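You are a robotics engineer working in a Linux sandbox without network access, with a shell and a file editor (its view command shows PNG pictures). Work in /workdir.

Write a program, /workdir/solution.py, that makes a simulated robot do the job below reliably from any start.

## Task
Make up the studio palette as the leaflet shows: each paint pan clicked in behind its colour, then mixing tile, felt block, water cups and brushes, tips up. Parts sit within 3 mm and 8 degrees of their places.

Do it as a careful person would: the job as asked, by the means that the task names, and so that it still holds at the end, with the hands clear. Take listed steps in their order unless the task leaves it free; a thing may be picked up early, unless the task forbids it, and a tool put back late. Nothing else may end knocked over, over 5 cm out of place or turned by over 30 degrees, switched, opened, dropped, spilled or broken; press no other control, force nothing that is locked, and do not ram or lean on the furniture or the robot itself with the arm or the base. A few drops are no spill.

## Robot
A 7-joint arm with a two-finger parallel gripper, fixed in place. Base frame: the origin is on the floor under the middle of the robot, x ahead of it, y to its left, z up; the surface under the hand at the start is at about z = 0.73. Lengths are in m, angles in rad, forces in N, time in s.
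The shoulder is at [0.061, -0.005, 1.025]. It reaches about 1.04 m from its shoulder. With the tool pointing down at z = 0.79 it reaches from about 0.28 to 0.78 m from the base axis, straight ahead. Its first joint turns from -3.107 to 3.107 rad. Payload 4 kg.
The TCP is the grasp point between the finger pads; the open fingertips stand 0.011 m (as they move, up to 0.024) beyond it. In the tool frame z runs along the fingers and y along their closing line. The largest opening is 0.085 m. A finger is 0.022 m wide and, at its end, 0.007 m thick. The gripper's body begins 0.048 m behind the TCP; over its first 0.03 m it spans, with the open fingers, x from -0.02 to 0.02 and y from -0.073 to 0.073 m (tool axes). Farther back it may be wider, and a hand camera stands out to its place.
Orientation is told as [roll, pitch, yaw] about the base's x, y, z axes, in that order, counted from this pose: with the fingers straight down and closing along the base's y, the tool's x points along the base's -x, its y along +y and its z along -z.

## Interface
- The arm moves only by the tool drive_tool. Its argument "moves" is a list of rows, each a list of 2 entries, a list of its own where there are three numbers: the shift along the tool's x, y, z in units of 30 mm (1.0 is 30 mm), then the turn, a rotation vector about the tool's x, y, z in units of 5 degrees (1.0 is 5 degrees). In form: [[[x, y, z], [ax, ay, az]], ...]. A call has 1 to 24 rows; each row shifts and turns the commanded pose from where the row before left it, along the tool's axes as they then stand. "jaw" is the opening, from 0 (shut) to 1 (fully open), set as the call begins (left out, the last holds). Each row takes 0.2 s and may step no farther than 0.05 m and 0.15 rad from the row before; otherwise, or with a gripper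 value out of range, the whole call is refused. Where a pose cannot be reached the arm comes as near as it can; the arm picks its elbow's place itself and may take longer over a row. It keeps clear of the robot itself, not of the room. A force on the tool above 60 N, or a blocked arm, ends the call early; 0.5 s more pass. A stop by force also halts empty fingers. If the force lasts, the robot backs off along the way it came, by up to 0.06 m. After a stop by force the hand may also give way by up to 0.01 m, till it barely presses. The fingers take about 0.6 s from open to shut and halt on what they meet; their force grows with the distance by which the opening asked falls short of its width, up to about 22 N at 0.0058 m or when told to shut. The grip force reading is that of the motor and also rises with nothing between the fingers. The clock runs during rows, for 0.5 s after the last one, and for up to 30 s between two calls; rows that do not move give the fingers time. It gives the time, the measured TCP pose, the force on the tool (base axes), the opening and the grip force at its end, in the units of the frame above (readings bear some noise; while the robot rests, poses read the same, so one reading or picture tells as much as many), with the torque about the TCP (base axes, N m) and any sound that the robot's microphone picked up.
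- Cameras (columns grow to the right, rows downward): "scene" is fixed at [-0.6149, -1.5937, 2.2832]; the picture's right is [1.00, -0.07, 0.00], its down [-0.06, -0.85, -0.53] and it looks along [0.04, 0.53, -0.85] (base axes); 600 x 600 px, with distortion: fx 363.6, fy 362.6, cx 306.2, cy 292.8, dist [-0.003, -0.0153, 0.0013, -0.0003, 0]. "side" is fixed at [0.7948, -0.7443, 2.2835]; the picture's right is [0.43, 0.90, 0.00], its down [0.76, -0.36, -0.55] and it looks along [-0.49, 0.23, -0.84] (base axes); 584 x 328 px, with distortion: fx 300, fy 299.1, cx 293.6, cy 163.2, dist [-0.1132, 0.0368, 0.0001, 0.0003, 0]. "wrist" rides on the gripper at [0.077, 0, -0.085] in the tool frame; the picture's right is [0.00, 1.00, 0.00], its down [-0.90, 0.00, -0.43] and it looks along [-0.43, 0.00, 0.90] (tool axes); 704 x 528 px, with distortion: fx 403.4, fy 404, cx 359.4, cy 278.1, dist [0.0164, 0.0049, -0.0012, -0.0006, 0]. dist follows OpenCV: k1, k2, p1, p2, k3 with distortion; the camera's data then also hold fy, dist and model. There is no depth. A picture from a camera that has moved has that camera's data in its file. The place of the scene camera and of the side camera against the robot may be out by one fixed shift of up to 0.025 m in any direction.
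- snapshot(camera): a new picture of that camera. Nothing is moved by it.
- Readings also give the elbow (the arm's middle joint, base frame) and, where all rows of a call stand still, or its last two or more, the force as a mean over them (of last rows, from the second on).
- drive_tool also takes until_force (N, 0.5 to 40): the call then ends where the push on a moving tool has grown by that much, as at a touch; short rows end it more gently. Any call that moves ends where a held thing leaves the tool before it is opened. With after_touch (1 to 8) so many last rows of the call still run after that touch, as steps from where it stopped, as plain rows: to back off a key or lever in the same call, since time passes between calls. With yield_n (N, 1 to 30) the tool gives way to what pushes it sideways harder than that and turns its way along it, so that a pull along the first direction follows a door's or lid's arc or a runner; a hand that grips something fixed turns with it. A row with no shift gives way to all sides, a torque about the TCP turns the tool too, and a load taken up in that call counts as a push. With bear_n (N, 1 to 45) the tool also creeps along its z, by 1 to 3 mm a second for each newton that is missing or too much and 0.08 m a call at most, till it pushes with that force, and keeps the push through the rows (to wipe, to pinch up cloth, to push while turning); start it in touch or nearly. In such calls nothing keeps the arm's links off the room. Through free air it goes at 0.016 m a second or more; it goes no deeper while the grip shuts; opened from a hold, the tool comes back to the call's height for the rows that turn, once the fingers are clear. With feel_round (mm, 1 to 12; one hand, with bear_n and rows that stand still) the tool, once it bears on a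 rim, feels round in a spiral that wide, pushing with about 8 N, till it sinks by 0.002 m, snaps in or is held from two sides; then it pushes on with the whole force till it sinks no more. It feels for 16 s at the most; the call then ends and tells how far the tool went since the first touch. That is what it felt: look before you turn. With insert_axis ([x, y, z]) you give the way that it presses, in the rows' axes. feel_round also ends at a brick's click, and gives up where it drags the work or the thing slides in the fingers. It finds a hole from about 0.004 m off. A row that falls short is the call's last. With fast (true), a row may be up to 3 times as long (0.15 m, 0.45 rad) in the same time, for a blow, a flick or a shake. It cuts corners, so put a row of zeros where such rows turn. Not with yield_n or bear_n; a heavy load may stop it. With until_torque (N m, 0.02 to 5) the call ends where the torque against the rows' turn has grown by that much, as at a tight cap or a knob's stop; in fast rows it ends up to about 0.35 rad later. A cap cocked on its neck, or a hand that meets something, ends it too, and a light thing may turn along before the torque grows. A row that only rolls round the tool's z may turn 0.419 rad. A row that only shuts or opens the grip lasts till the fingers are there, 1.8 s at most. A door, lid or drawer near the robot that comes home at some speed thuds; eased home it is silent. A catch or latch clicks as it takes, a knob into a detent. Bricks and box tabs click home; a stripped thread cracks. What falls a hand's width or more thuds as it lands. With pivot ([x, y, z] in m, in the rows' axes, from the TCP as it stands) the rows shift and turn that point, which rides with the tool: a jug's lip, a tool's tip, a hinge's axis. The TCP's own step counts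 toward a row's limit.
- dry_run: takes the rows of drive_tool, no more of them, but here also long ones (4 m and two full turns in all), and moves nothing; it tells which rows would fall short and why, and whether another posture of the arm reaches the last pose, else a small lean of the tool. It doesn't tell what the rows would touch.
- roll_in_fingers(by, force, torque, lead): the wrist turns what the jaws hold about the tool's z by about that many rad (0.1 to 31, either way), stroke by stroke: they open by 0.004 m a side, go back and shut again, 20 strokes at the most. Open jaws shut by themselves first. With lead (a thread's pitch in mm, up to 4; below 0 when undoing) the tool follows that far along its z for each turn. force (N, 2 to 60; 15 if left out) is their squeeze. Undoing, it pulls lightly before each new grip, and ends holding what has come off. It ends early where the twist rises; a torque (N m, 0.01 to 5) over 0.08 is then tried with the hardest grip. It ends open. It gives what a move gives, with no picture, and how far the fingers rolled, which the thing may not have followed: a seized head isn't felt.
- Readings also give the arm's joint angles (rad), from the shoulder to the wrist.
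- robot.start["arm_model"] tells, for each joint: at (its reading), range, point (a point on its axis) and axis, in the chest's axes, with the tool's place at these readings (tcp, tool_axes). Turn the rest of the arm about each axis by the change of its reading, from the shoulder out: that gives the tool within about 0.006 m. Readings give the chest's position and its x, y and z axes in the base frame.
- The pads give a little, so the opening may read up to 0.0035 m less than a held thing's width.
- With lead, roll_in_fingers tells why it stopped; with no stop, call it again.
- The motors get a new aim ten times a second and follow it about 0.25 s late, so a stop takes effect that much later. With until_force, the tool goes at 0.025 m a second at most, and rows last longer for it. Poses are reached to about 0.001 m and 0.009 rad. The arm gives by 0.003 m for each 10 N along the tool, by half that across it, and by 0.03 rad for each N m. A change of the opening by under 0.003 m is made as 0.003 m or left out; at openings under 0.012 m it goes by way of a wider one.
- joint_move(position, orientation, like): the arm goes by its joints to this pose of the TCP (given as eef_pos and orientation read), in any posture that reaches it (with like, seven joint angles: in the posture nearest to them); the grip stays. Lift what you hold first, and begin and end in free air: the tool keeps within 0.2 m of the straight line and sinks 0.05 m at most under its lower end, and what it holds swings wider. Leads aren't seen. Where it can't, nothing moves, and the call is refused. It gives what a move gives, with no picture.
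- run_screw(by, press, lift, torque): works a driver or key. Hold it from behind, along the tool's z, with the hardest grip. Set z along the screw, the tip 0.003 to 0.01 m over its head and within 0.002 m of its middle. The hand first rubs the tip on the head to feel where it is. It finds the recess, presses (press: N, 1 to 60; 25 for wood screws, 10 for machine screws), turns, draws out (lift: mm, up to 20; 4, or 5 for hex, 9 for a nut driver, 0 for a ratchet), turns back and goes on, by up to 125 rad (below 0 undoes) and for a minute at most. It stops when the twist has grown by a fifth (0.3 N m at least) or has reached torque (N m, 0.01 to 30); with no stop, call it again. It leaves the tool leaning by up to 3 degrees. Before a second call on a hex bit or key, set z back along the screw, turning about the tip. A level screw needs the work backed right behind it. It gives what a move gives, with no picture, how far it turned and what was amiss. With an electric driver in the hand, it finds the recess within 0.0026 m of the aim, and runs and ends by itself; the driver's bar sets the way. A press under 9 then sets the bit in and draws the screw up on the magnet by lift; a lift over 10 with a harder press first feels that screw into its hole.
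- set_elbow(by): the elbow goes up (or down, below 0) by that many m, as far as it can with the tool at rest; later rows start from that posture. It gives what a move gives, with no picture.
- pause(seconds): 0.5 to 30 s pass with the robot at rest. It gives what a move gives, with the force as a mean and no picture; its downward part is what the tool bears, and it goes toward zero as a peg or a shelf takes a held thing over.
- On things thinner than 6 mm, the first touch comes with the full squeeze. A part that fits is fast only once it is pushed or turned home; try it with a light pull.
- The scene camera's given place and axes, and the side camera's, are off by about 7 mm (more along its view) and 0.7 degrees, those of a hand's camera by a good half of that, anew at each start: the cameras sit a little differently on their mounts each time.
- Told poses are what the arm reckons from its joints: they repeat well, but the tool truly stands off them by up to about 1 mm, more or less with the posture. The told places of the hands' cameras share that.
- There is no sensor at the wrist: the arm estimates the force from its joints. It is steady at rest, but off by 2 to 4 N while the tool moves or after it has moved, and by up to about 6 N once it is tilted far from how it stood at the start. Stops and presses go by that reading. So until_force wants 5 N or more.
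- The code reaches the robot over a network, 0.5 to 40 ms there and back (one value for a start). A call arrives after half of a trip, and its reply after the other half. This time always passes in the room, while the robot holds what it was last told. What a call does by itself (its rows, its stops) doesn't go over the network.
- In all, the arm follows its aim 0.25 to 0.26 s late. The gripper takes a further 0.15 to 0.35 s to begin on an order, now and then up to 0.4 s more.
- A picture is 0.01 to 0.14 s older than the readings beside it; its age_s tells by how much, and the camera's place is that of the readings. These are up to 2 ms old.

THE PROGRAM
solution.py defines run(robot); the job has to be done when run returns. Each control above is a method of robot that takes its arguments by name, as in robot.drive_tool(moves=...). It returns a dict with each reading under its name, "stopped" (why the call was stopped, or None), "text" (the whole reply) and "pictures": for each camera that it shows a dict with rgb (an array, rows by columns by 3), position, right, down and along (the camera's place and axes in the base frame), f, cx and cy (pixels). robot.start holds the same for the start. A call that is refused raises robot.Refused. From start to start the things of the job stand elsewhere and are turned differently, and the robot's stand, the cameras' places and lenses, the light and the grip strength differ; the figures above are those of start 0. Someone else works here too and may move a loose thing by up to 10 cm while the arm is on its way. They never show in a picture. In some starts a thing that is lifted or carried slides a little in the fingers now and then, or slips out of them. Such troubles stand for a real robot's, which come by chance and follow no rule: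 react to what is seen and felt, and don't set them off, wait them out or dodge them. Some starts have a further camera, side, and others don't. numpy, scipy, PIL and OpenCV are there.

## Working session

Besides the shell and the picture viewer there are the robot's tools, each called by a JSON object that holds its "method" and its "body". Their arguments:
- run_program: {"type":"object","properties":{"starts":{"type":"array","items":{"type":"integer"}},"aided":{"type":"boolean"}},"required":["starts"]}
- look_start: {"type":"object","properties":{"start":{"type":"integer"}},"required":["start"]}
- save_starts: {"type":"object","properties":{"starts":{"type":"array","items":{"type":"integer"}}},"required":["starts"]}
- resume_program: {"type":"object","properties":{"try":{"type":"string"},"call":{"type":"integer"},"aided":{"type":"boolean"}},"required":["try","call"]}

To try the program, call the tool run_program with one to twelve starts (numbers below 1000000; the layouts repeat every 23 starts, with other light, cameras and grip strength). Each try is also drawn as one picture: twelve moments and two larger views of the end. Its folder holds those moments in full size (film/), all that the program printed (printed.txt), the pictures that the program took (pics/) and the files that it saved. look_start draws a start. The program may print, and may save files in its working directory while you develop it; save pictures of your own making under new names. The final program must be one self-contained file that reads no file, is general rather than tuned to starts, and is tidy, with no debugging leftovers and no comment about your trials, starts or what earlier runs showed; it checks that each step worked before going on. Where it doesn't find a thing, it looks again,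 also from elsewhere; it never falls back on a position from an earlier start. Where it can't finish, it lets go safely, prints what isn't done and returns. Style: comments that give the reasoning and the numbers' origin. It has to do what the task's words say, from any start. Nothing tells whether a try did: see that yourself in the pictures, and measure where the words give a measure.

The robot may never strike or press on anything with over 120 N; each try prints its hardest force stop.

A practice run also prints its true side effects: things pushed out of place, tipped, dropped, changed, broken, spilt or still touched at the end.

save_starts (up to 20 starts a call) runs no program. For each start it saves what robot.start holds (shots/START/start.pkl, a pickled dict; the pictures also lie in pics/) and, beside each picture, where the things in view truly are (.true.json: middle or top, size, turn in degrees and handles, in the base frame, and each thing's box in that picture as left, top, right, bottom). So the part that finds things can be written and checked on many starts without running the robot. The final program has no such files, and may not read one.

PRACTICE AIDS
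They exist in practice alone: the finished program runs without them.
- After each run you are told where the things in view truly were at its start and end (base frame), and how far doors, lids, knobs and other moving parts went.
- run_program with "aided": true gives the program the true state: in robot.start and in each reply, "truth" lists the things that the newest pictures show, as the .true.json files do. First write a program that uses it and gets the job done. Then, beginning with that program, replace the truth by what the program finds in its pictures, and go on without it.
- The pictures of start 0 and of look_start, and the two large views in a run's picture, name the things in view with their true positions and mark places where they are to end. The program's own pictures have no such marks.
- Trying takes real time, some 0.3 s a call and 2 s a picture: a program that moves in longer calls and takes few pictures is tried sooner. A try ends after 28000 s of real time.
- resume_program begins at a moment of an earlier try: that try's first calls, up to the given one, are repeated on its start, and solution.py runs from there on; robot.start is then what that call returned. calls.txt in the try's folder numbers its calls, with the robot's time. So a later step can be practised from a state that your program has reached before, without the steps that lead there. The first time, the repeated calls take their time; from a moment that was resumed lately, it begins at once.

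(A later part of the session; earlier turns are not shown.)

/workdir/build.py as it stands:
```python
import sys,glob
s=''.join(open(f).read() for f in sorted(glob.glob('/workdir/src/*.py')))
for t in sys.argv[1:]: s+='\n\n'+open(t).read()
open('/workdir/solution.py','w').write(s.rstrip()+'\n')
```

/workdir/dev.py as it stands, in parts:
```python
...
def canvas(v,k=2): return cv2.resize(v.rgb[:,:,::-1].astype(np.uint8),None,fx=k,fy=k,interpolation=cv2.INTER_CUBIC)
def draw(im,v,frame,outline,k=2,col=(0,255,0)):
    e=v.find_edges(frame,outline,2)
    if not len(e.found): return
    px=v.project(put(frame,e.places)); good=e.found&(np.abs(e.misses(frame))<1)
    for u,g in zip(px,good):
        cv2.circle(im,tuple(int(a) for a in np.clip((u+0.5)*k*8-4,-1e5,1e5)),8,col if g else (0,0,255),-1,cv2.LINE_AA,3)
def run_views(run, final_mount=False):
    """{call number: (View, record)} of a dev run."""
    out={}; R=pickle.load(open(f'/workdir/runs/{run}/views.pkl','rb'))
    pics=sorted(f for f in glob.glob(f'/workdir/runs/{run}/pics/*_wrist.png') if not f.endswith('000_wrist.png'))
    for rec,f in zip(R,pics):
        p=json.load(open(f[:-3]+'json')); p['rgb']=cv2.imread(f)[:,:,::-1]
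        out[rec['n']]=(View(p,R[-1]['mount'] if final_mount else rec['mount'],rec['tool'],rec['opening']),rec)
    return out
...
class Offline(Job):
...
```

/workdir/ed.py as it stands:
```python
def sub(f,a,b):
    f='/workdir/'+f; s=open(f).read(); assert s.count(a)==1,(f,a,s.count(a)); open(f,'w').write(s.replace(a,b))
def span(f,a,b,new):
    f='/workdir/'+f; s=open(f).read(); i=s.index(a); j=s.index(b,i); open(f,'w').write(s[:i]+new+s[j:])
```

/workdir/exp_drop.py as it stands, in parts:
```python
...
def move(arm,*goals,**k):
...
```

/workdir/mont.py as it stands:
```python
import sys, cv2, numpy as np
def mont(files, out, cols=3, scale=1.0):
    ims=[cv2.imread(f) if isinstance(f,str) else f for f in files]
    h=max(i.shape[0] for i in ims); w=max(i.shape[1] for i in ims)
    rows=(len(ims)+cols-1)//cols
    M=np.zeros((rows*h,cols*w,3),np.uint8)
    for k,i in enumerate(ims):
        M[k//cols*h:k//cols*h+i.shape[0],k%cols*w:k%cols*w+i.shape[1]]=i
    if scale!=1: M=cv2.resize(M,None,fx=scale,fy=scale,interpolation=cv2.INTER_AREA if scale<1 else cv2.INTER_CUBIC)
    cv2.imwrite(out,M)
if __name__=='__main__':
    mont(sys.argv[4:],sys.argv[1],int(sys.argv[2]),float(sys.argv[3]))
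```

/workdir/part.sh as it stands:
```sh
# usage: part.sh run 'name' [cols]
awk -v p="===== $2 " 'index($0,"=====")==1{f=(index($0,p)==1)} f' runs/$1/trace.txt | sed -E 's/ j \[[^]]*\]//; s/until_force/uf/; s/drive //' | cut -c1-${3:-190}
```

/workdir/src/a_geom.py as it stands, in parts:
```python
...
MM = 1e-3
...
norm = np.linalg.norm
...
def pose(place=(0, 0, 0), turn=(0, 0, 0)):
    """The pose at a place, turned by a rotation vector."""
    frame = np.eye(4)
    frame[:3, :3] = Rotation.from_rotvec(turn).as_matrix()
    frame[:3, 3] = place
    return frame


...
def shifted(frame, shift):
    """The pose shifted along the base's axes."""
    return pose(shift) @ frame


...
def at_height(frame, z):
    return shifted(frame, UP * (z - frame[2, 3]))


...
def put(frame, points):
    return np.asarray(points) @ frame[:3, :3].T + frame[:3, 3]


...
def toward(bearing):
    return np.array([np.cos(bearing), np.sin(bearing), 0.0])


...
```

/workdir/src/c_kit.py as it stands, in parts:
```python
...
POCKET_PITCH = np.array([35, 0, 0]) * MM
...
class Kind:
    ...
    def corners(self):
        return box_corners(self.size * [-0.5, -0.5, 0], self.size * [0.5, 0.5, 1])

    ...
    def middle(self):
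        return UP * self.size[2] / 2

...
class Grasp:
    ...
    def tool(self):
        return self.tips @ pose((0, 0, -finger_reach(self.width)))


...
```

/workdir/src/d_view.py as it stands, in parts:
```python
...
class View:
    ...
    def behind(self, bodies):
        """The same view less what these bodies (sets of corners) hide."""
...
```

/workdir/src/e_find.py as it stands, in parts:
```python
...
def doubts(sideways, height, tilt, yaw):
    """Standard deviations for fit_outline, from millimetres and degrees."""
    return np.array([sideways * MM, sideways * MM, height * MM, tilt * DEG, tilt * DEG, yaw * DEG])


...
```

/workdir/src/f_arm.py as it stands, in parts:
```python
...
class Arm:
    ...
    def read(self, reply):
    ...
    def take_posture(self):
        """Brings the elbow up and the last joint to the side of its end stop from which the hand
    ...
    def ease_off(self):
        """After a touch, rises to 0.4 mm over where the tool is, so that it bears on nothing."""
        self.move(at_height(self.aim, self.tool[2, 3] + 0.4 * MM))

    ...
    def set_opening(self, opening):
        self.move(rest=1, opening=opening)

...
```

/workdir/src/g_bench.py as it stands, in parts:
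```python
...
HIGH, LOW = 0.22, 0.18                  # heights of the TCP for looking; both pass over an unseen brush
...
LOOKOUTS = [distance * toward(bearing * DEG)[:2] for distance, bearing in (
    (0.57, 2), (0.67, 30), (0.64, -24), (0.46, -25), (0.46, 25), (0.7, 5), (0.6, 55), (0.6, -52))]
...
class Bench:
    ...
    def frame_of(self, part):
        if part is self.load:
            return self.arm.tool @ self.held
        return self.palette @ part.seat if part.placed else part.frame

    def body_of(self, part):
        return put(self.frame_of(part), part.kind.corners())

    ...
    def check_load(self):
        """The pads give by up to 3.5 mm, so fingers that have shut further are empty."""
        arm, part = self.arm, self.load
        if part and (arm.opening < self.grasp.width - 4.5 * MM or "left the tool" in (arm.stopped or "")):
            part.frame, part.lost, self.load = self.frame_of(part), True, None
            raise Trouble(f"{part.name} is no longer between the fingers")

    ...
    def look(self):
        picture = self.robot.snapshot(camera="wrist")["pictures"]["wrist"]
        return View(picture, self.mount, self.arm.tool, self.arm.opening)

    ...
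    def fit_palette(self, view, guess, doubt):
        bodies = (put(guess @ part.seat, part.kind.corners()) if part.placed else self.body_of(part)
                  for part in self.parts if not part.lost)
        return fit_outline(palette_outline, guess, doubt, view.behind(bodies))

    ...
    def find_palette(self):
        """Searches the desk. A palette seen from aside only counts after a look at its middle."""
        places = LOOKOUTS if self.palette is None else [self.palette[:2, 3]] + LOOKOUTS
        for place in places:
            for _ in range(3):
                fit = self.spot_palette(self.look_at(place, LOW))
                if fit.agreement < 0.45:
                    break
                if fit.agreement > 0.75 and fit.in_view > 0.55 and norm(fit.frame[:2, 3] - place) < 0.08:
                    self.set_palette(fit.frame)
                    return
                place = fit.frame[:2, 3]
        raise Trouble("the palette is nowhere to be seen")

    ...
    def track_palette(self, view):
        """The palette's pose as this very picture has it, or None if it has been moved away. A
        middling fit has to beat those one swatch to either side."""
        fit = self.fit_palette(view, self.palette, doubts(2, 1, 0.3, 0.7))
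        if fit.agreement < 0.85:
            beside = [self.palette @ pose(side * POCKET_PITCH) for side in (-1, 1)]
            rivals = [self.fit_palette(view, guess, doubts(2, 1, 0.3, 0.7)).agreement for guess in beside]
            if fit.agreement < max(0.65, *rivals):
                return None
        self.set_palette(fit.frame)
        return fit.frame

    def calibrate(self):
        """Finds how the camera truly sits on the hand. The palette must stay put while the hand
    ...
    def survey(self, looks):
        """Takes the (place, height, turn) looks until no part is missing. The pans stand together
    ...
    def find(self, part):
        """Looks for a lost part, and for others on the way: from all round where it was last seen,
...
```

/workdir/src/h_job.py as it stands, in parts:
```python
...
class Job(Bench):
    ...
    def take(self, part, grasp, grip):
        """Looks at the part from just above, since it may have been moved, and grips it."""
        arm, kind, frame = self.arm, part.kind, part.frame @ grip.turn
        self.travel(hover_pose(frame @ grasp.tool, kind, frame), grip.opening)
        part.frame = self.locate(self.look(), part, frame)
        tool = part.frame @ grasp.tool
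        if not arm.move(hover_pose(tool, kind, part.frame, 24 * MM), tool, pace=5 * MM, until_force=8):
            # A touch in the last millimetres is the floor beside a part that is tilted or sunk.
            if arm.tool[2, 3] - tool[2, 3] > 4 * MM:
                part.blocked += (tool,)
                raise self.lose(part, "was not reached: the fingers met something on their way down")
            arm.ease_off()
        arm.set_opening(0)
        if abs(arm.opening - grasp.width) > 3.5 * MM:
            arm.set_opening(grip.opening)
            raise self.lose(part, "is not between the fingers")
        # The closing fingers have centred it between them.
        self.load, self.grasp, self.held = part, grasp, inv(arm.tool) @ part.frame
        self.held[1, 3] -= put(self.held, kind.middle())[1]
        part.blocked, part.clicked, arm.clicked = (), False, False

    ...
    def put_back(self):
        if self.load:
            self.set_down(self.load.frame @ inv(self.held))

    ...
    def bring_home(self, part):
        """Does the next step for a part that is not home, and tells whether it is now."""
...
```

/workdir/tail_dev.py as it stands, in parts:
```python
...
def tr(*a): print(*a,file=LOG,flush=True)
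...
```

```bash
cd /workdir && bash part.sh 020_start11036 'brush 1' 200 | grep -v dry
```

```text
===== brush 1 real 1066s
plan ('lean', 32.0, 'w', 12.0, 'turn', -50.0, 24.0, 0.0)
  #381 t545.9 6 {} [496.0, -149.1, 929.2] [0.0, -0.2, -36.8] F [-1.2, 2.0, 0.0] w 51.5 0.1 
  #382 t548.5 7 {'jaw': 0.28} [691.9, -275.6, 929.2] [0.0, -32.1, -49.2] F [-0.7, 1.9, 2.5] w 23.8 0.1 
  #383 PICTURE
locate ([691.3, -273.1, 739.6], -49.3, 0.2) moved [-1.5, 0.1, -0.0, 1.9, -1.0, 0.0] [0.99, 0.99, 0.99] TRUE mop brush [0.692, -0.273, 0.805] -93.0 0 [0.738, 0.873]
  #384 t553.8 22 {'uf': 8} [691.1, -273.8, 825.9] [0.0, -32.1, -49.1] F [-0.6, 3.6, 3.1] w 23.8 0.2 
  #385 t554.9 1 {'jaw': 0.0} [690.8, -274.4, 825.6] [0.0, -32.0, -49.1] F [0.1, 3.5, 2.0] w 11.6 36.5 
  #387 t556.9 6 {} [690.5, -274.3, 886.3] [-0.1, -32.0, -49.1] F [1.5, 3.9, 0.0] w 11.6 36.8 
  #388 t559.0 7 {} [611.5, -162.4, 886.2] [-0.2, -32.0, -35.7] F [0.4, 2.7, 2.1] w 11.6 36.7 
  #389 PICTURE
track True [0.96] ([538.8, -29.4, 751.0], -86.1, 0.3)
see_load [-0.2, 0.3, -0.3, 8.0, 0.5, 0.4] [0.99, 0.99, 0.85, 0.83] TRUE mop brush [0.612, -0.163, 0.866] -80.0 0 [0.799, 0.934]
  #390 t560.7 5 {'uf': 8} [611.7, -160.8, 862.5] [-1.1, -31.8, -35.2] F [-1.9, 2.2, 4.5] w 11.6 37.0 
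  #391 t565.7 24 {'uf': 6} [611.4, -160.5, 837.6] [-1.0, -31.8, -35.3] F [0.9, 4.9, 4.9] w 11.6 36.6 stopped in row 23: touch
contact foot rel seat [0.64, -0.93, -0.33]
contact foot rel seat [0.64, -0.93, -0.33]
  #392 t566.4 1 {} [611.5, -160.5, 837.6] [-1.0, -31.8, -35.3] F [0.8, 4.7, 4.6] w 11.6 37.0 
  #393 t567.5 1 {'jaw': 0.28} [611.2, -160.9, 837.4] [-1.0, -31.8, -35.3] F [-1.3, 3.6, 4.1] w 24.1 0.0 
  #395 t569.4 6 {} [611.1, -160.7, 941.0] [-1.0, -31.8, -35.3] F [0.4, 1.7, 3.2] w 24.1 0.0 
  #396 PICTURE
track True [0.96] ([538.7, -29.3, 751.1], -85.9, 0.2)
seated False brush 1 ag 1.00 iv 1.00 off [2.7, 1.3] turn 2.5 TRUE mop brush [0.614, -0.16, 0.818] -81.0 3 [0.75, 0.885]
TROUBLE brush 1 is not in its place yet d=[-0.4, 3.3, 0.3, 13.9, -4.2, 20.9] ag 0.17 iv 1.00 [0.96, 0.99, 0.99, 0.85, 0.83, 0.96, 1.0, 1.0, 0.71, 1.0, 0.27, 0.18, 1.0, 0.14, 0.19, 0.17]
===== brush 1 real 1109s
plan ('lean', 32.0, 'w', 12.0, 'turn', 0.0, 24.0, 0.4)
  #399 t571.7 3 {'jaw': 0.28} [616.1, -157.5, 942.0] [-2.1, -30.3, -34.6] F [-1.5, 1.2, 3.0] w 24.1 0.0 
  #400 PICTURE
locate ([610.6, -160.6, 752.1], -35.9, 2.7) moved [-0.2, -0.6, 0.0, -1.3, 2.8, 0.0] [1.0] TRUE mop brush [0.614, -0.16, 0.818] -81.0 3 [0.75, 0.885]
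  #401 t576.7 22 {'uf': 8} [614.7, -160.7, 835.9] [-2.2, -30.3, -34.6] F [-0.7, 2.3, 3.6] w 24.1 0.1 
  #402 t577.9 1 {'jaw': 0.0} [614.4, -160.9, 837.0] [-2.1, -30.4, -34.6] F [1.0, 3.0, 4.9] w 11.6 36.7 
  #404 t579.5 5 {} [614.3, -160.7, 883.7] [-2.2, -30.3, -34.6] F [-0.5, 0.2, 0.3] w 11.6 36.5 
  #405 t580.6 3 {} [611.5, -160.7, 885.1] [0.0, -32.0, -35.8] F [-0.5, 2.9, 1.5] w 11.6 36.4 
  #406 PICTURE
track True [0.94] ([538.9, -29.2, 751.3], -86.1, 0.3)
see_load [-0.8, 0.6, -0.3, 10.3, 0.4, 0.2] [0.99, 0.99, 0.99, 0.84] TRUE mop brush [0.612, -0.161, 0.865] -81.0 1 [0.798, 0.933]
  #407 t582.5 6 {'uf': 8} [611.6, -161.0, 860.7] [-0.5, -32.2, -35.5] F [0.5, 1.6, 4.1] w 11.6 36.9 
  #408 t587.2 24 {'uf': 6} [611.6, -160.8, 837.0] [-0.4, -32.2, -35.6] F [-0.3, 3.9, 5.2] w 11.6 36.7 stopped in row 21: touch
contact foot rel seat [0.34, -0.34, -0.02]
contact foot rel seat [0.34, -0.34, -0.02]
  #409 t587.9 1 {} [611.6, -161.1, 837.0] [-0.3, -32.1, -35.6] F [-0.5, 4.9, 4.8] w 11.6 36.6 
  #410 t589.0 1 {'jaw': 0.28} [611.5, -161.6, 837.0] [-0.8, -32.4, -35.4] F [-0.7, 3.1, 3.8] w 24.1 0.0 
  #412 t590.9 6 {} [611.8, -161.3, 941.1] [-0.7, -32.4, -35.4] F [-0.9, 2.6, 1.1] w 24.1 0.1 
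  #413 PICTURE
track True [0.96] ([538.4, -29.7, 751.1], -85.9, 0.2)
seated False brush 1 ag 0.99 iv 1.00 off [3.4, 0.1] turn 2.7 TRUE mop brush [0.609, -0.157, 0.818] -81.0 3 [0.75, 0.885]
TROUBLE brush 1 is not in its place yet d=[-1.7, 3.6, -0.4, 30.9, 2.4, 16.1] ag 0.12 iv 1.00 [0.94, 0.99, 0.99, 0.99, 0.84, 0.96, 0.99, 1.0, 1.0, 0.53, 0.25, 0.18, 0.53, 0.18, 0.18, 0.12]
===== brush 1 real 1152s
plan ('lean', 32.0, 'w', 12.0, 'turn', -10.0, 24.0, 0.2)
  #416 t593.5 3 {'jaw': 0.28} [609.7, -156.3, 941.3] [-1.1, -34.6, -45.4] F [-0.7, 0.7, 1.5] w 24.1 0.0 
  #417 PICTURE
locate ([610.6, -159.8, 750.8], -45.9, 2.7) moved [0.2, 0.3, 0.1, 2.3, -2.0, 0.0] [0.99] TRUE mop brush [0.609, -0.157, 0.818] -81.0 3 [0.75, 0.885]
  #418 t598.5 22 {'uf': 8} [608.3, -156.8, 835.7] [-1.1, -34.5, -45.3] F [-0.8, 0.9, 5.0] w 24.1 0.1 
  #419 t599.6 1 {'jaw': 0.0} [608.5, -156.8, 836.4] [-1.1, -34.6, -45.3] F [-0.1, 2.5, 4.0] w 11.6 36.3 
  #421 t601.3 5 {} [608.2, -157.4, 885.5] [-1.1, -34.5, -45.3] F [-0.4, 1.4, -0.2] w 11.6 37.1 
  #422 t602.4 3 {} [611.4, -160.4, 885.3] [-0.4, -32.1, -35.9] F [-1.8, 3.2, 2.1] w 11.6 36.5 
  #423 PICTURE
track True [0.96] ([538.7, -29.4, 751.3], -86.1, 0.3)
see_load [0.5, 0.2, 0.3, 8.1, -0.8, 0.4] [0.98, 0.97, 0.97, 0.84] TRUE mop brush [0.611, -0.161, 0.866] -71.0 1 [0.799, 0.934]
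  #424 t604.3 6 {'uf': 8} [611.1, -160.5, 861.3] [-0.8, -31.7, -35.7] F [0.3, 3.0, 5.5] w 11.6 36.8 
  #425 t609.7 24 {'uf': 6} [611.2, -160.4, 836.3] [-1.0, -31.8, -35.6] F [2.1, 1.5, 3.9] w 11.6 36.9 stopped in row 24: touch
contact foot rel seat [1.05, -0.01, -0.74]
contact foot rel seat [1.05, -0.01, -0.74]
  #426 t610.5 1 {} [610.7, -160.3, 836.3] [-0.8, -32.0, -35.7] F [2.6, 0.8, 4.1] w 11.6 36.6 
  #427 t611.6 1 {'jaw': 0.28} [610.7, -160.3, 836.3] [-0.8, -32.0, -35.7] F [1.2, 1.0, 3.8] w 24.1 0.0 
  #429 t613.5 6 {} [610.3, -160.2, 941.0] [-0.8, -32.0, -35.7] F [0.5, 1.5, 2.5] w 24.1 0.1 
  #430 PICTURE
track True [0.96] ([538.4, -29.4, 750.9], -85.9, 0.2)
seated True brush 1 ag 1.00 iv 1.00 off [1.1, 1.0] turn 0.3 TRUE mop brush [0.611, -0.161, 0.817] -71.0 0 [0.75, 0.885]
```

```bash
cd /workdir && cat exp_brush.py; grep -n "=====" runs/020_start5030/trace.txt | tail -12; awk '/#57[0-9] PICTURE/{f=1} f' runs/020_start5030/trace.txt | grep -v dry | sed -E 's/ j \[[^]]*\]//; s/until_force/uf/; s/drive //' | grep -v -E "^  #[0-9]+ t.*\{('jaw': [0-9.]+)?\}" | cut -c1-170 | head -80
```

```text
def tilt_true(s,part):
    F=s.palette@part.seat
    T=[t for t in s.robot.truth if 'brush' in t['name'] and norm(np.array(t['centre'][:2])-F[:2,3])<0.015]
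    return T[0].get('tilt') if T else None
def let_go(s,opening):
    arm=s.arm; V=J['V']; part=s.load
    s.look(); t0=tilt_true(s,part)
    if V!=2: arm.ease_off()
    s.check_load()
    part.frame,s.load=s.frame_of(part),None
    if V==1: arm.set_opening(13.6*MM)
    arm.set_opening(opening)
    s.look(); J['t']=(t0,tilt_true(s,part))
def work(s):
    arm=s.arm; arm.take_posture(); s.calibrate()
    s.parts=s.parts[-2:]; s.survey((p,HIGH,0) for p in LOOKOUTS[2:4])
    Job.let_go=let_go; out={}
    for i in range(20):
        part=s.parts[0 if i==0 else 1]; J['V']=i%3; part.placed=False; tr('=====',part.name,'real')
        try:
            if part.lost: s.find(part)
            ok=s.bring_home(part); part.placed=ok
            out.setdefault(i%3,[]).append('%s/%s/%s'%(*J['t'],tilt_true(s,part)))
        except Trouble as e: print(e); s.put_back()
    for k in out: print('V',k,*out[k])
Job.work=work
487:===== felt block real 1104s
509:===== water cup 1 real 1143s
532:===== water cup 2 real 1184s
555:===== brush 1 real 1221s
566:===== brush 1 real 1234s
607:===== brush 1 real 1306s
648:===== brush 1 real 1362s
690:===== brush 1 real 1417s
715:===== brush 1 real 1472s
791:===== brush 1 real 1584s
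815:===== brush 2 real 1643s
841:===== inspect real
  #575 PICTURE
track True [0.7, 0.26, 0.35] ([619.3, -38.0, 750.8], -82.6, 0.3)
seated False brush 1 ag 0.99 iv 1.00 off [3.3, 2.0] turn 2.9 TRUE mop brush [0.701, -0.167, 0.818] -25.0 4 [0.75, 0.885]
TROUBLE brush 1 is not in its place yet d=[-1.1, 0.2, 1.1, -53.9, 6.6, -5.2] ag 0.71 iv 1.00 [0.96, 0.96, 0.85, 0.7, 0.26, 0.35, 0.99, 0.99, 0.74, 0.99, 0.22, 0.18, 0.3, 
===== brush 1 real 1472s
plan ('lean', 32.0, 'w', 12.0, 'turn', 0.0, 24.0, 0.1)
  #579 PICTURE
locate ([699.1, -163.7, 752.6], -42.8, 3.1) moved [-0.1, 0.0, 0.1, 0.3, 4.6, -0.0] [0.99] TRUE mop brush [0.701, -0.167, 0.818] -25.0 4 [0.75, 0.885]
  #580 t901.6 22 {'uf': 8} [701.5, -167.8, 837.5] [0.7, -29.1, -43.2] F [0.5, 0.4, -1.3] w 23.9 0.1 
  #585 PICTURE
track True [0.94] ([619.5, -38.4, 750.7], -82.6, 0.3)
see_load [-1.2, 0.1, -0.4, 1.5, 2.9, 0.0] [0.98, 0.97, 0.98, 0.97] TRUE mop brush [0.7, -0.164, 0.865] -25.0 1 [0.797, 0.932]
  #586 t907.3 6 {'uf': 8} [700.1, -164.5, 861.3] [-0.2, -32.1, -42.6] F [1.7, -1.0, -0.5] w 11.7 30.0 
  #587 t912.6 24 {'uf': 6} [699.8, -164.2, 837.4] [-0.3, -32.1, -42.6] F [0.8, 0.0, -0.2] w 11.7 29.3 stopped in row 24: touch
contact foot rel seat [-0.72, -0.59, 0.88]
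contact foot rel seat [-0.72, -0.59, 0.88]
  #592 PICTURE
track False [0.6, 0.29, 0.35] None
  #595 PICTURE
spot_palette ([618.9, -38.8, 750.9], -82.5, 0.1) 0.97 0.53
  #596 PICTURE
spot_palette ([618.8, -38.8, 750.9], -82.5, 0.1) 0.98 0.53
  #597 PICTURE
spot_palette ([618.8, -38.8, 750.9], -82.5, 0.1) 0.97 0.53
  #599 PICTURE
spot_palette ([618.4, -39.4, 750.7], -82.5, 0.1) 0.96 0.47
  #601 PICTURE
spot_palette ([618.9, -39.2, 751.2], -82.5, 0.1) 0.97 0.51
  #602 PICTURE
spot_palette ([618.8, -39.2, 751.2], -82.5, 0.1) 0.98 0.54
  #604 PICTURE
spot_palette None 0 0
  #606 PICTURE
spot_palette None 0 0
  #608 PICTURE
spot_palette ([624.3, -74.9, 751.0], -82.3, 0.4) 0.63 0.2
  #610 PICTURE
spot_palette ([618.8, -39.1, 751.1], -82.5, 0.1) 0.98 0.49
  #612 PICTURE
spot_palette ([618.8, -39.2, 751.0], -82.5, 0.1) 0.98 0.53
  #614 PICTURE
spot_palette ([609.3, 29.8, 750.6], -82.4, 0.2) 0.54 0.26
  #616 PICTURE
spot_palette ([618.6, -38.8, 751.2], -82.5, 0.1) 0.98 0.51
  #618 PICTURE
spot_palette ([619.0, -39.0, 751.1], -82.5, 0.1) 0.98 0.52
  #620 PICTURE
spot_palette ([618.7, -38.8, 751.2], -82.5, 0.3) 0.97 0.34
  #622 PICTURE
spot_palette ([618.9, -39.0, 751.1], -82.5, 0.1) 0.98 0.54
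  #623 PICTURE
spot_palette ([618.8, -39.0, 751.1], -82.5, 0.1) 0.97 0.55
  #625 PICTURE
spot_palette None 0 0
  #627 PICTURE
spot_palette None 0 0
TROUBLE the palette is nowhere to be seen d=[1.1, -0.8, 0.3, 0.2, -5.2, -8.5] ag 0.69 iv 0.44 [0.36, 0.97, 0.31, 0.3, 0.81, 0.98, 0.75, 0.67, 0.69, 0.61, 0.81, 0.97, 0.68
===== brush 1 real 1584s
plan ('lean', 32.0, 'w', 12.0, 'turn', 0.0, 24.0, 0.1)
  #632 PICTURE
locate ([699.2, -163.8, 751.2], -42.7, 0.2) moved [0.5, 0.5, -0.7, 6.0, -3.4, -0.0] [1.0, 0.99, 1.0] TRUE mop brush [0.698, -0.164, 0.817] -25.0 0 [0.75, 0.885]
  #633 t987.9 22 {'uf': 8} [699.6, -164.2, 838.2] [0.0, -32.0, -42.8] F [0.6, -0.1, -0.9] w 23.7 0.1 
  #637 PICTURE
track True [0.94] ([619.4, -38.3, 750.7], -82.6, 0.3)
see_load [-0.1, -0.7, 0.1, -11.0, -0.0, 0.1] [0.94, 0.94, 0.94, 0.71] TRUE mop brush [0.699, -0.164, 0.867] -24.0 1 [0.799, 0.934]
  #638 t992.5 5 {'uf': 8} [699.1, -164.2, 862.3] [0.4, -32.2, -43.1] F [0.1, 0.6, 1.1] w 11.7 30.2 
  #639 t994.6 24 {'uf': 6} [699.5, -164.6, 857.9] [0.4, -32.2, -43.1] F [0.2, -0.1, 0.7] w 11.7 29.7 stopped in row 8: touch
contact foot rel seat [0.32, -0.02, 20.02]
  #640 t1012.9 2 {'bear_n': 9, 'feel_round': 3} [701.2, -163.6, 836.3] [0.1, -32.2, -43.2] F [-2.8, -1.5, 8.9] w 11.7 29.7 
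  #647 PICTURE
track True [0.66, 0.27, 0.34] ([619.7, -38.1, 751.1], -82.7, 0.3)
seated True brush 1 ag 0.98 iv 1.00 off [0.9, 1.1] turn 0.2 TRUE mop brush [0.699, -0.164, 0.817] -22.0 0 [0.75, 0.885]
===== brush 2 real 1643s
plan ('lean', 32.0, 'w', 12.0, 'turn', -30.0, 24.0, 0.2)
  #652 PICTURE
locate ([753.5, -269.9, 739.2], -29.1, 0.2) moved [-1.4, 0.5, 0.1, -0.3, 1.7, 0.0] [1.0, 1.0, 1.0] TRUE mop brush [0.753, -0.27, 0.805] -90.0 0 [0.738, 0.873]
  #653 t1026.9 22 {'uf': 8} [753.5, -269.8, 825.1] [0.4, -32.0, -29.4] F [0.6, 0.8, -0.3] w 23.9 0.0 
  #659 PICTURE
track True [0.96] ([619.0, -38.4, 750.4], -82.5, 0.2)
see_load [-0.2, 0.3, 0.3, 3.2, 3.1, 0.1] [1.0, 1.0, 1.0, 0.85] TRUE mop brush [0.694, -0.12, 0.867] -104.0 0 [0.799, 0.934]
```

```bash
cd /workdir && cat > t33.py <<'E'
import sys
from dev import *
V=run_views(sys.argv[1]); ims=[]
for n in map(int,sys.argv[2:]):
    v,rec=V[n]; J=Offline(rec)
    f=J.fit_palette(v,J.palette,doubts(2,1,0.3,0.7)); print(n,f.agreement,f.in_view)
    bodies=[put(J.palette@p.seat,p.kind.corners()) if p.placed else J.body_of(p) for p in J.parts if not p.lost]
    im=canvas(v); draw(im,v.behind(bodies),f.frame,palette_outline); ims.append(im)
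cv2.imwrite('v/a.png',cv2.resize(np.hstack(ims),None,fx=1/len(ims)**0.5,fy=1/len(ims)**0.5,interpolation=cv2.INTER_AREA))
E
timeout 200 python t33.py 020_start5030 592
```

```text
592 0.6022024013080531 0.05333333333333334
```

View /workdir/v/a.png

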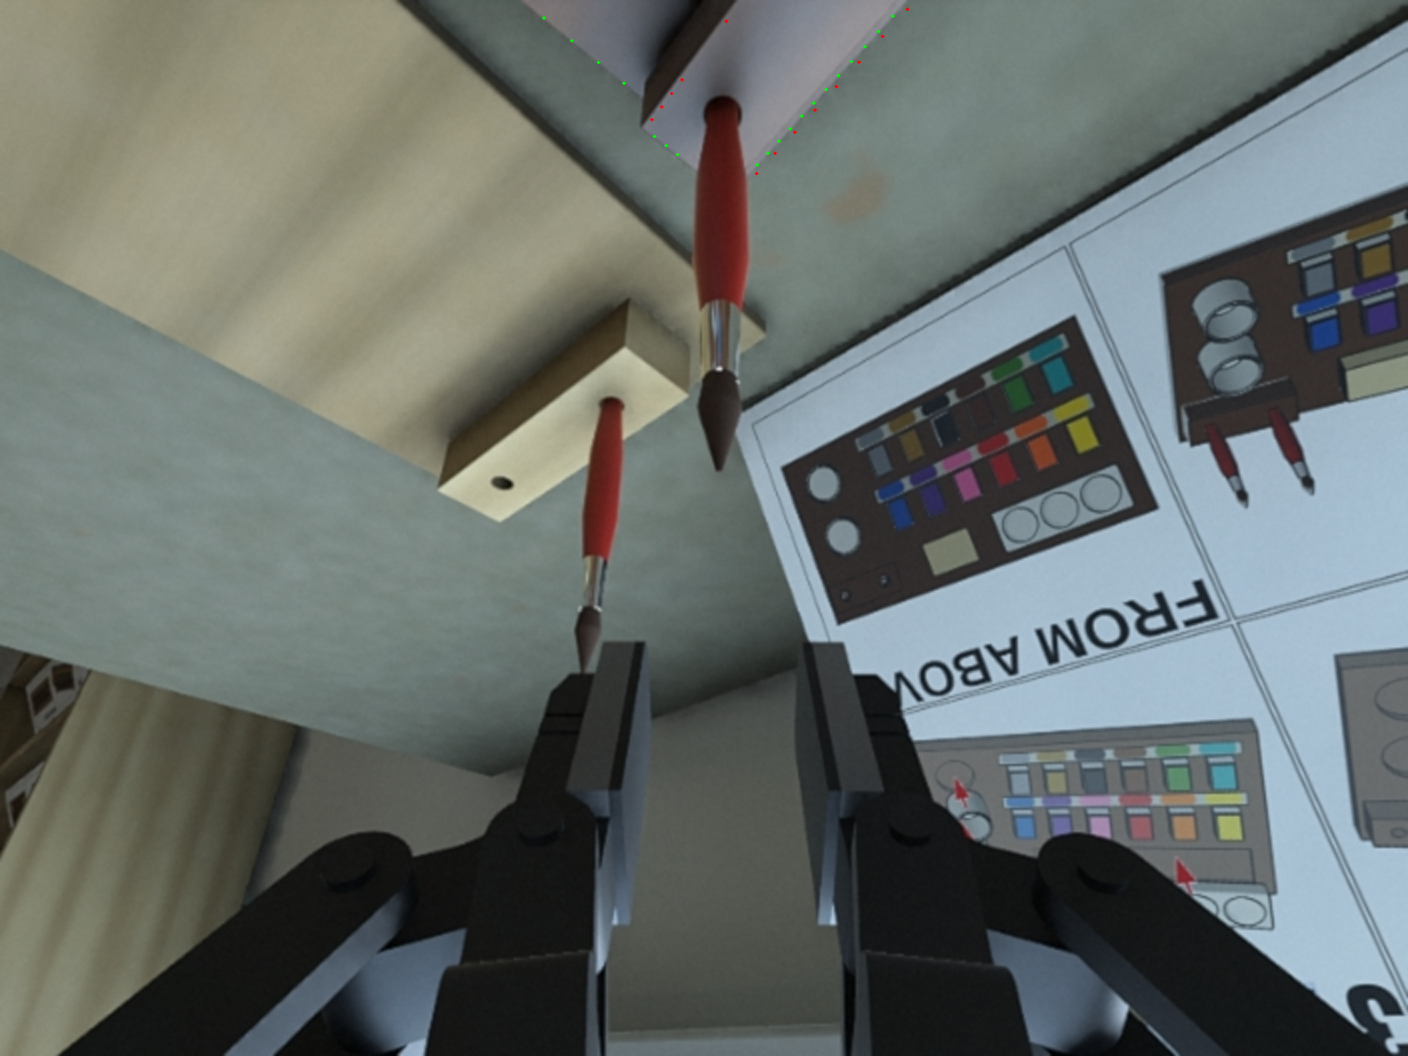

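```bash
cd /workdir && grep -H "^track False" runs/*/trace.txt | cut -c1-110; echo; grep -H -E "^track True \[0\.[0-7]" runs/01[4-9]*/trace.txt runs/02*/trace.txt | sed 's/trace.txt:track True//' | cut -c6-60 | head -50
```

```text
runs/020_start5030/trace.txt:track False [0.6, 0.29, 0.35] None

015_start16/ [0.75, 0.24, 0.33] ([621.4, -36.3, 752.2],
015_start17/ [0.79, 0.53, 0.54] ([538.9, 72.0, 750.4], 
015_start9/ [0.79, 0.57, 0.61] ([567.5, 69.0, 751.4], -
018_start0/ [0.72, 0.41, 0.25] ([564.9, 63.1, 750.3], -
020_start11036/ [0.73, 0.43, 0.31] ([538.7, -29.1, 751.
020_start5030/ [0.7, 0.26, 0.35] ([619.3, -38.0, 750.8]
020_start5030/ [0.66, 0.27, 0.34] ([619.7, -38.1, 751.1
```

```bash
cd /workdir && cat > t34.py <<'E'
import sys,re
from dev import *
rng=np.random.default_rng(0); out=[]
for run in ['020_start5030','020_start11036','020_start7032','020_start4029','020_start9034','020_start2027']:
    V=run_views(run); ns=[]; n=None
    for l in open(f'runs/{run}/trace.txt'):
        m=re.match(r'  #(\d+) PICTURE',l)
        if m: n=int(m[1])
        if l.startswith('track'): ns.append(n)
    for n in ns[::4]+ns[-9:]:
        v,rec=V[n]; J=Offline(rec); P=J.palette
        for k in range(7):
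            G=P if k==0 else shifted(P,toward(rng.uniform(0,7))*rng.uniform(0.02,0.1)) if k<5 else P@pose((rng.choice([-1,1])*rng.uniform(.015,.1),rng.uniform(-.003,.003),0))
            J.palette=G
            f=J.fit_palette(v,G,doubts(2,1,0.3,0.7))
            r=max(J.fit_palette(v,G@pose(s*POCKET_PITCH),doubts(2,1,0.3,0.7)).agreement for s in(-1,1)) if f.agreement>0.4 else 0
            out.append((k,f.agreement,r,f.in_view,norm(f.frame[:2,3]-P[:2,3])))
o=np.array(out); np.save('v/track.npy',o)
for name,acc in dict(A=(o[:,1]>.85)|(o[:,1]>np.maximum(.65,o[:,2])),B=(o[:,1]>.85)|(o[:,1]>np.maximum(.5,o[:,2]+.15)),C=(o[:,1]>.85)|(o[:,1]>np.maximum(.55,o[:,2]+.15))).items():
    print(name,'true',acc[o[:,0]==0].mean(),'random',acc[(o[:,0]>0)&(o[:,0]<5)&(o[:,4]>.004)].mean(),'along',acc[(o[:,0]>=5)&(o[:,4]>.004)].mean(),len(o))
print(np.round(o[(o[:,0]>0)&(o[:,1]>.5)&(o[:,1]>o[:,2]+.1)],2))
E
timeout 550 python t34.py
```

```text
A true 0.9915966386554622 random 0.0021008403361344537 along 0.04201680672268908 833
B true 0.9831932773109243 random 0.0 along 0.029411764705882353 833
C true 0.9831932773109243 random 0.0 along 0.029411764705882353 833
[[6.   0.77 0.38 0.02 0.08]
 [5.   0.75 0.35 0.02 0.07]
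 [5.   0.8  0.31 0.03 0.06]
 [6.   0.86 0.29 0.02 0.06]
 [6.   0.92 0.24 0.02 0.06]
 [5.   1.   0.55 0.02 0.08]
 [6.   0.52 0.41 0.06 0.08]
 [5.   0.84 0.43 0.02 0.06]]
```

```bash
cd /workdir && python -c "
import numpy as np
o=np.load('v/track.npy'); t=o[o[:,0]==0]; print(np.round(t[t[:,1]<.9],2)); print(np.round(np.sort(t[:,3])[:25],2))"
```

```text
[[0.   0.7  0.35 0.06 0.  ]
 [0.   0.66 0.34 0.06 0.  ]
 [0.   0.6  0.35 0.05 0.  ]
 [0.   0.66 0.34 0.06 0.  ]
 [0.   0.9  0.41 0.07 0.  ]
 [0.   0.87 0.62 0.87 0.  ]
 [0.   0.85 0.77 0.53 0.  ]
 [0.   0.73 0.43 0.07 0.  ]
 [0.   0.89 0.7  0.56 0.  ]
 [0.   0.85 0.77 0.53 0.  ]
 [0.   0.84 0.65 0.61 0.  ]
 [0.   0.82 0.56 0.88 0.  ]
 [0.   0.83 0.74 0.51 0.  ]
 [0.   0.86 0.69 0.6  0.  ]
 [0.   0.83 0.74 0.51 0.  ]
 [0.   0.89 0.62 0.87 0.  ]
 [0.   0.86 0.79 0.51 0.  ]
 [0.   0.89 0.66 0.6  0.  ]]
[0.04 0.04 0.04 0.04 0.04 0.04 0.04 0.05 0.05 0.06 0.06 0.06 0.06 0.06
 0.06 0.06 0.06 0.07 0.07 0.07 0.09 0.09 0.09 0.09 0.09]
```

```bash
cd /workdir && python -c "
import numpy as np
o=np.load('v/track.npy')
for fl in (.65,.6,.55,.5,.45):
    acc=(o[:,1]>.85)|(o[:,1]>np.maximum(fl,o[:,2]))
    print(fl,'true',acc[o[:,0]==0].mean(),'random',acc[(o[:,0]>0)&(o[:,0]<5)&(o[:,4]>.004)].mean(),'along',acc[(o[:,0]>=5)&(o[:,4]>.004)].mean())
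print(np.round(o[(o[:,0]>0)&(o[:,1]>.5)&(o[:,1]>o[:,2])],2))
"
```

```text
0.65 true 0.9915966386554622 random 0.0021008403361344537 along 0.04201680672268908
0.6 true 1.0 random 0.008403361344537815 along 0.06722689075630252
0.55 true 1.0 random 0.014705882352941176 along 0.09663865546218488
0.5 true 1.0 random 0.01680672268907563 along 0.10504201680672269
0.45 true 1.0 random 0.018907563025210083 along 0.1092436974789916
[[6.   0.59 0.56 0.88 0.01]
 [5.   0.56 0.53 0.49 0.02]
 [5.   0.62 0.62 0.54 0.02]
 [5.   0.58 0.51 0.62 0.02]
 [2.   0.52 0.52 0.43 0.05]
 [5.   0.65 0.61 0.15 0.08]
 [6.   0.77 0.38 0.02 0.08]
 [6.   0.59 0.59 0.43 0.03]
 [5.   0.66 0.59 0.17 0.08]
 [6.   0.63 0.62 0.21 0.04]
 [5.   0.75 0.35 0.02 0.07]
 [1.   0.56 0.55 0.5  0.02]
 [5.   0.65 0.57 0.23 0.06]
 [6.   0.59 0.56 0.27 0.04]
 [5.   0.8  0.31 0.03 0.06]
 [6.   0.86 0.29 0.02 0.06]
 [2.   0.62 0.6  0.36 0.06]
 [3.   0.66 0.61 0.32 0.06]
 [5.   0.61 0.6  0.33 0.05]
 [6.   0.6  0.6  0.28 0.08]
 [6.   0.65 0.61 0.19 0.02]
 [6.   0.92 0.24 0.02 0.06]
 [6.   0.54 0.53 0.5  0.03]
 [1.   0.61 0.56 0.5  0.02]
 [3.   0.61 0.58 0.49 0.02]
 [3.   0.6  0.57 0.47 0.02]
 [1.   0.57 0.54 0.1  0.09]
 [5.   0.59 0.59 0.21 0.09]
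 [6.   0.58 0.56 0.28 0.05]
 [5.   1.   0.55 0.02 0.08]
 [6.   0.52 0.41 0.06 0.08]
 [5.   0.84 0.43 0.02 0.06]
 [5.   0.67 0.65 0.56 0.02]]
```

```bash
cd /workdir && python -c "
import numpy as np
o=np.load('v/track.npy')
acc=(o[:,1]>.85)|((o[:,1]>.4)&(o[:,1]-np.maximum(0,.75-o[:,1])>o[:,2]))
print('true',acc[o[:,0]==0].mean(),'random',acc[(o[:,0]>0)&(o[:,0]<5)&(o[:,4]>.004)].mean(),'along',acc[(o[:,0]>=5)&(o[:,4]>.004)].mean())
" && python - <<'E'
from ed import *
sub('src/g_bench.py','''        """The palette's pose as this very picture has it, or None if it has been moved away. A
        middling fit has to beat those one swatch to either side."""''','''        """The palette's pose as this very picture has it, or None if it has been moved away. A
        middling fit has to beat those one swatch to either side, the more the poorer it is."""''')
sub('src/g_bench.py','''            if fit.agreement < max(0.65, *rivals):
''','''            if fit.agreement < max(0.25, *rivals) + max(0, 0.75 - fit.agreement):
''')
sub('src/g_bench.py','''        """Searches the desk. A palette seen from aside only counts after a look at its middle."""''','''        """Searches the desk. A palette seen from aside only counts after a look at its middle; the
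        parts that are in it hide up to half of its outline."""''')
sub('src/g_bench.py','fit.in_view > 0.55 and norm','fit.in_view > 0.35 and norm')
E
cat > exp_brush.py <<'E'
def tilt_true(s,part):
    F=s.palette@part.seat
    T=[t for t in s.robot.truth if 'brush' in t['name'] and 'stand' not in t['name'] and norm(np.array(t['centre'][:2])-F[:2,3])<0.015]
    return T[0].get('tilt') if T else None
def let_go(s,opening):
    arm=s.arm; V=J['V']; part=s.load
    if V==2: arm.move(at_height(arm.aim, arm.tool[2,3]+1.2*MM))
    else: arm.ease_off()
    s.check_load()
    part.frame,s.load=s.frame_of(part),None
    if V==1: arm.move(rest=3,opening=13.6*MM)
    arm.set_opening(opening)
    s.look(); J['t']=tilt_true(s,part)
def work(s):
    arm=s.arm; arm.take_posture(); s.calibrate()
    s.parts=s.parts[-2:]; s.survey((p,HIGH,0) for p in LOOKOUTS[2:4])
    Job.let_go=let_go; out={}
    for i in range(24):
        part=s.parts[0 if i<12 else 1]; J['V']=i%3; part.placed=False; tr('=====',part.name,'real')
        try:
            if part.lost: s.find(part)
            ok=s.bring_home(part); part.placed=ok
            out.setdefault(i%3,[]).append('%s/%s'%(J['t'],tilt_true(s,part)))
        except Trouble as e: print(e); s.put_back()
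    for k in out: print('V',k,*out[k])
Job.work=work
E
git log 2>/dev/null | head -1; ls runs | tail -70 | cut -c1-3 | uniq -c | tail -8; cat runs/016_*/printed.txt runs/017_*/printed.txt 2>/dev/null | grep "^V" | head -20
```

```text
true 1.0 random 0.0021008403361344537 along 0.029411764705882353
     12 013
      2 014
     12 015
      1 016
      6 017
     10 018
      3 019
     12 020
V 0 0/0/0 3/3/3 1/0/0 1/1/0 2/0/0 1/1/0 3/3/3
V 1 1/0/0 5/5/5 2/2/2 1/0/0 2/1/0 1/0/0 3/3/3
V 2 1/0/0 3/0/0 4/4/4 2/1/0 3/0/0 1/0/0
V 0 0/0/0 1/0/0 0/3/3 1/4/4 4/4/4 3/5/5 1/0/0
V 1 1/0/0 1/0/0 2/0/0 3/4/4 4/4/4 2/0/0 1/0/0
V 2 1/0/0 1/0/0 0/0/0 3/4/4 3/4/4 1/1/0
V 0 1/0/0 1/1/0 3/3/3 2/0/0 0/0/0 2/1/0 1/1/0
V 1 1/3/3 1/0/0 2/0/0 1/0/0 1/0/0 0/0/0 0/0/0
V 2 1/2/0 1/3/3 2/0/0 0/0/0 1/0/0 1/1/0
V 0 1/1/0 6/0/0 1/1/0 2/0/0 4/5/5 3/3/3 4/4/4
V 1 2/0/0 1/0/0 3/0/0 2/0/0 7/3/3 6/5/5 5/5/5
V 2 4/5/5 2/1/0 1/2/2 0/3/3 4/4/4 4/4/4
V 0 0/3/3 0/0/0 0/0/0 0/0/0 0/0/0 0/0/0 0/0/0
V 1 0/0/0 0/0/0 1/0/0 0/0/0 0/0/0 0/0/0 0/0/0
V 2 0/0/0 0/0/0 0/0/0 0/0/0 0/0/0 0/0/0
V 0 1/0/0 3/3/3 3/3/3 4/0/0 4/6/6 3/5/5 1/0/0
V 1 1/0/0 5/5/5 4/4/4 2/0/0 3/4/4 2/0/0 1/0/0
V 2 1/1/0 5/5/5 4/5/5 1/4/4 3/4/4 2/0/0
```

```bash
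cd /workdir && python - <<'E'
s=open('exp_brush.py').read()
s=s.replace("    s.check_load()\n","    s.check_load(); s.look(); t0=tilt_true(s,part)\n").replace("s.look(); J['t']=tilt_true(s,part)","J['t']=t0")
open('exp_brush.py','w').write(s)
E
python build.py tail_dev.py exp_brush.py
```

```text
(no output)
```

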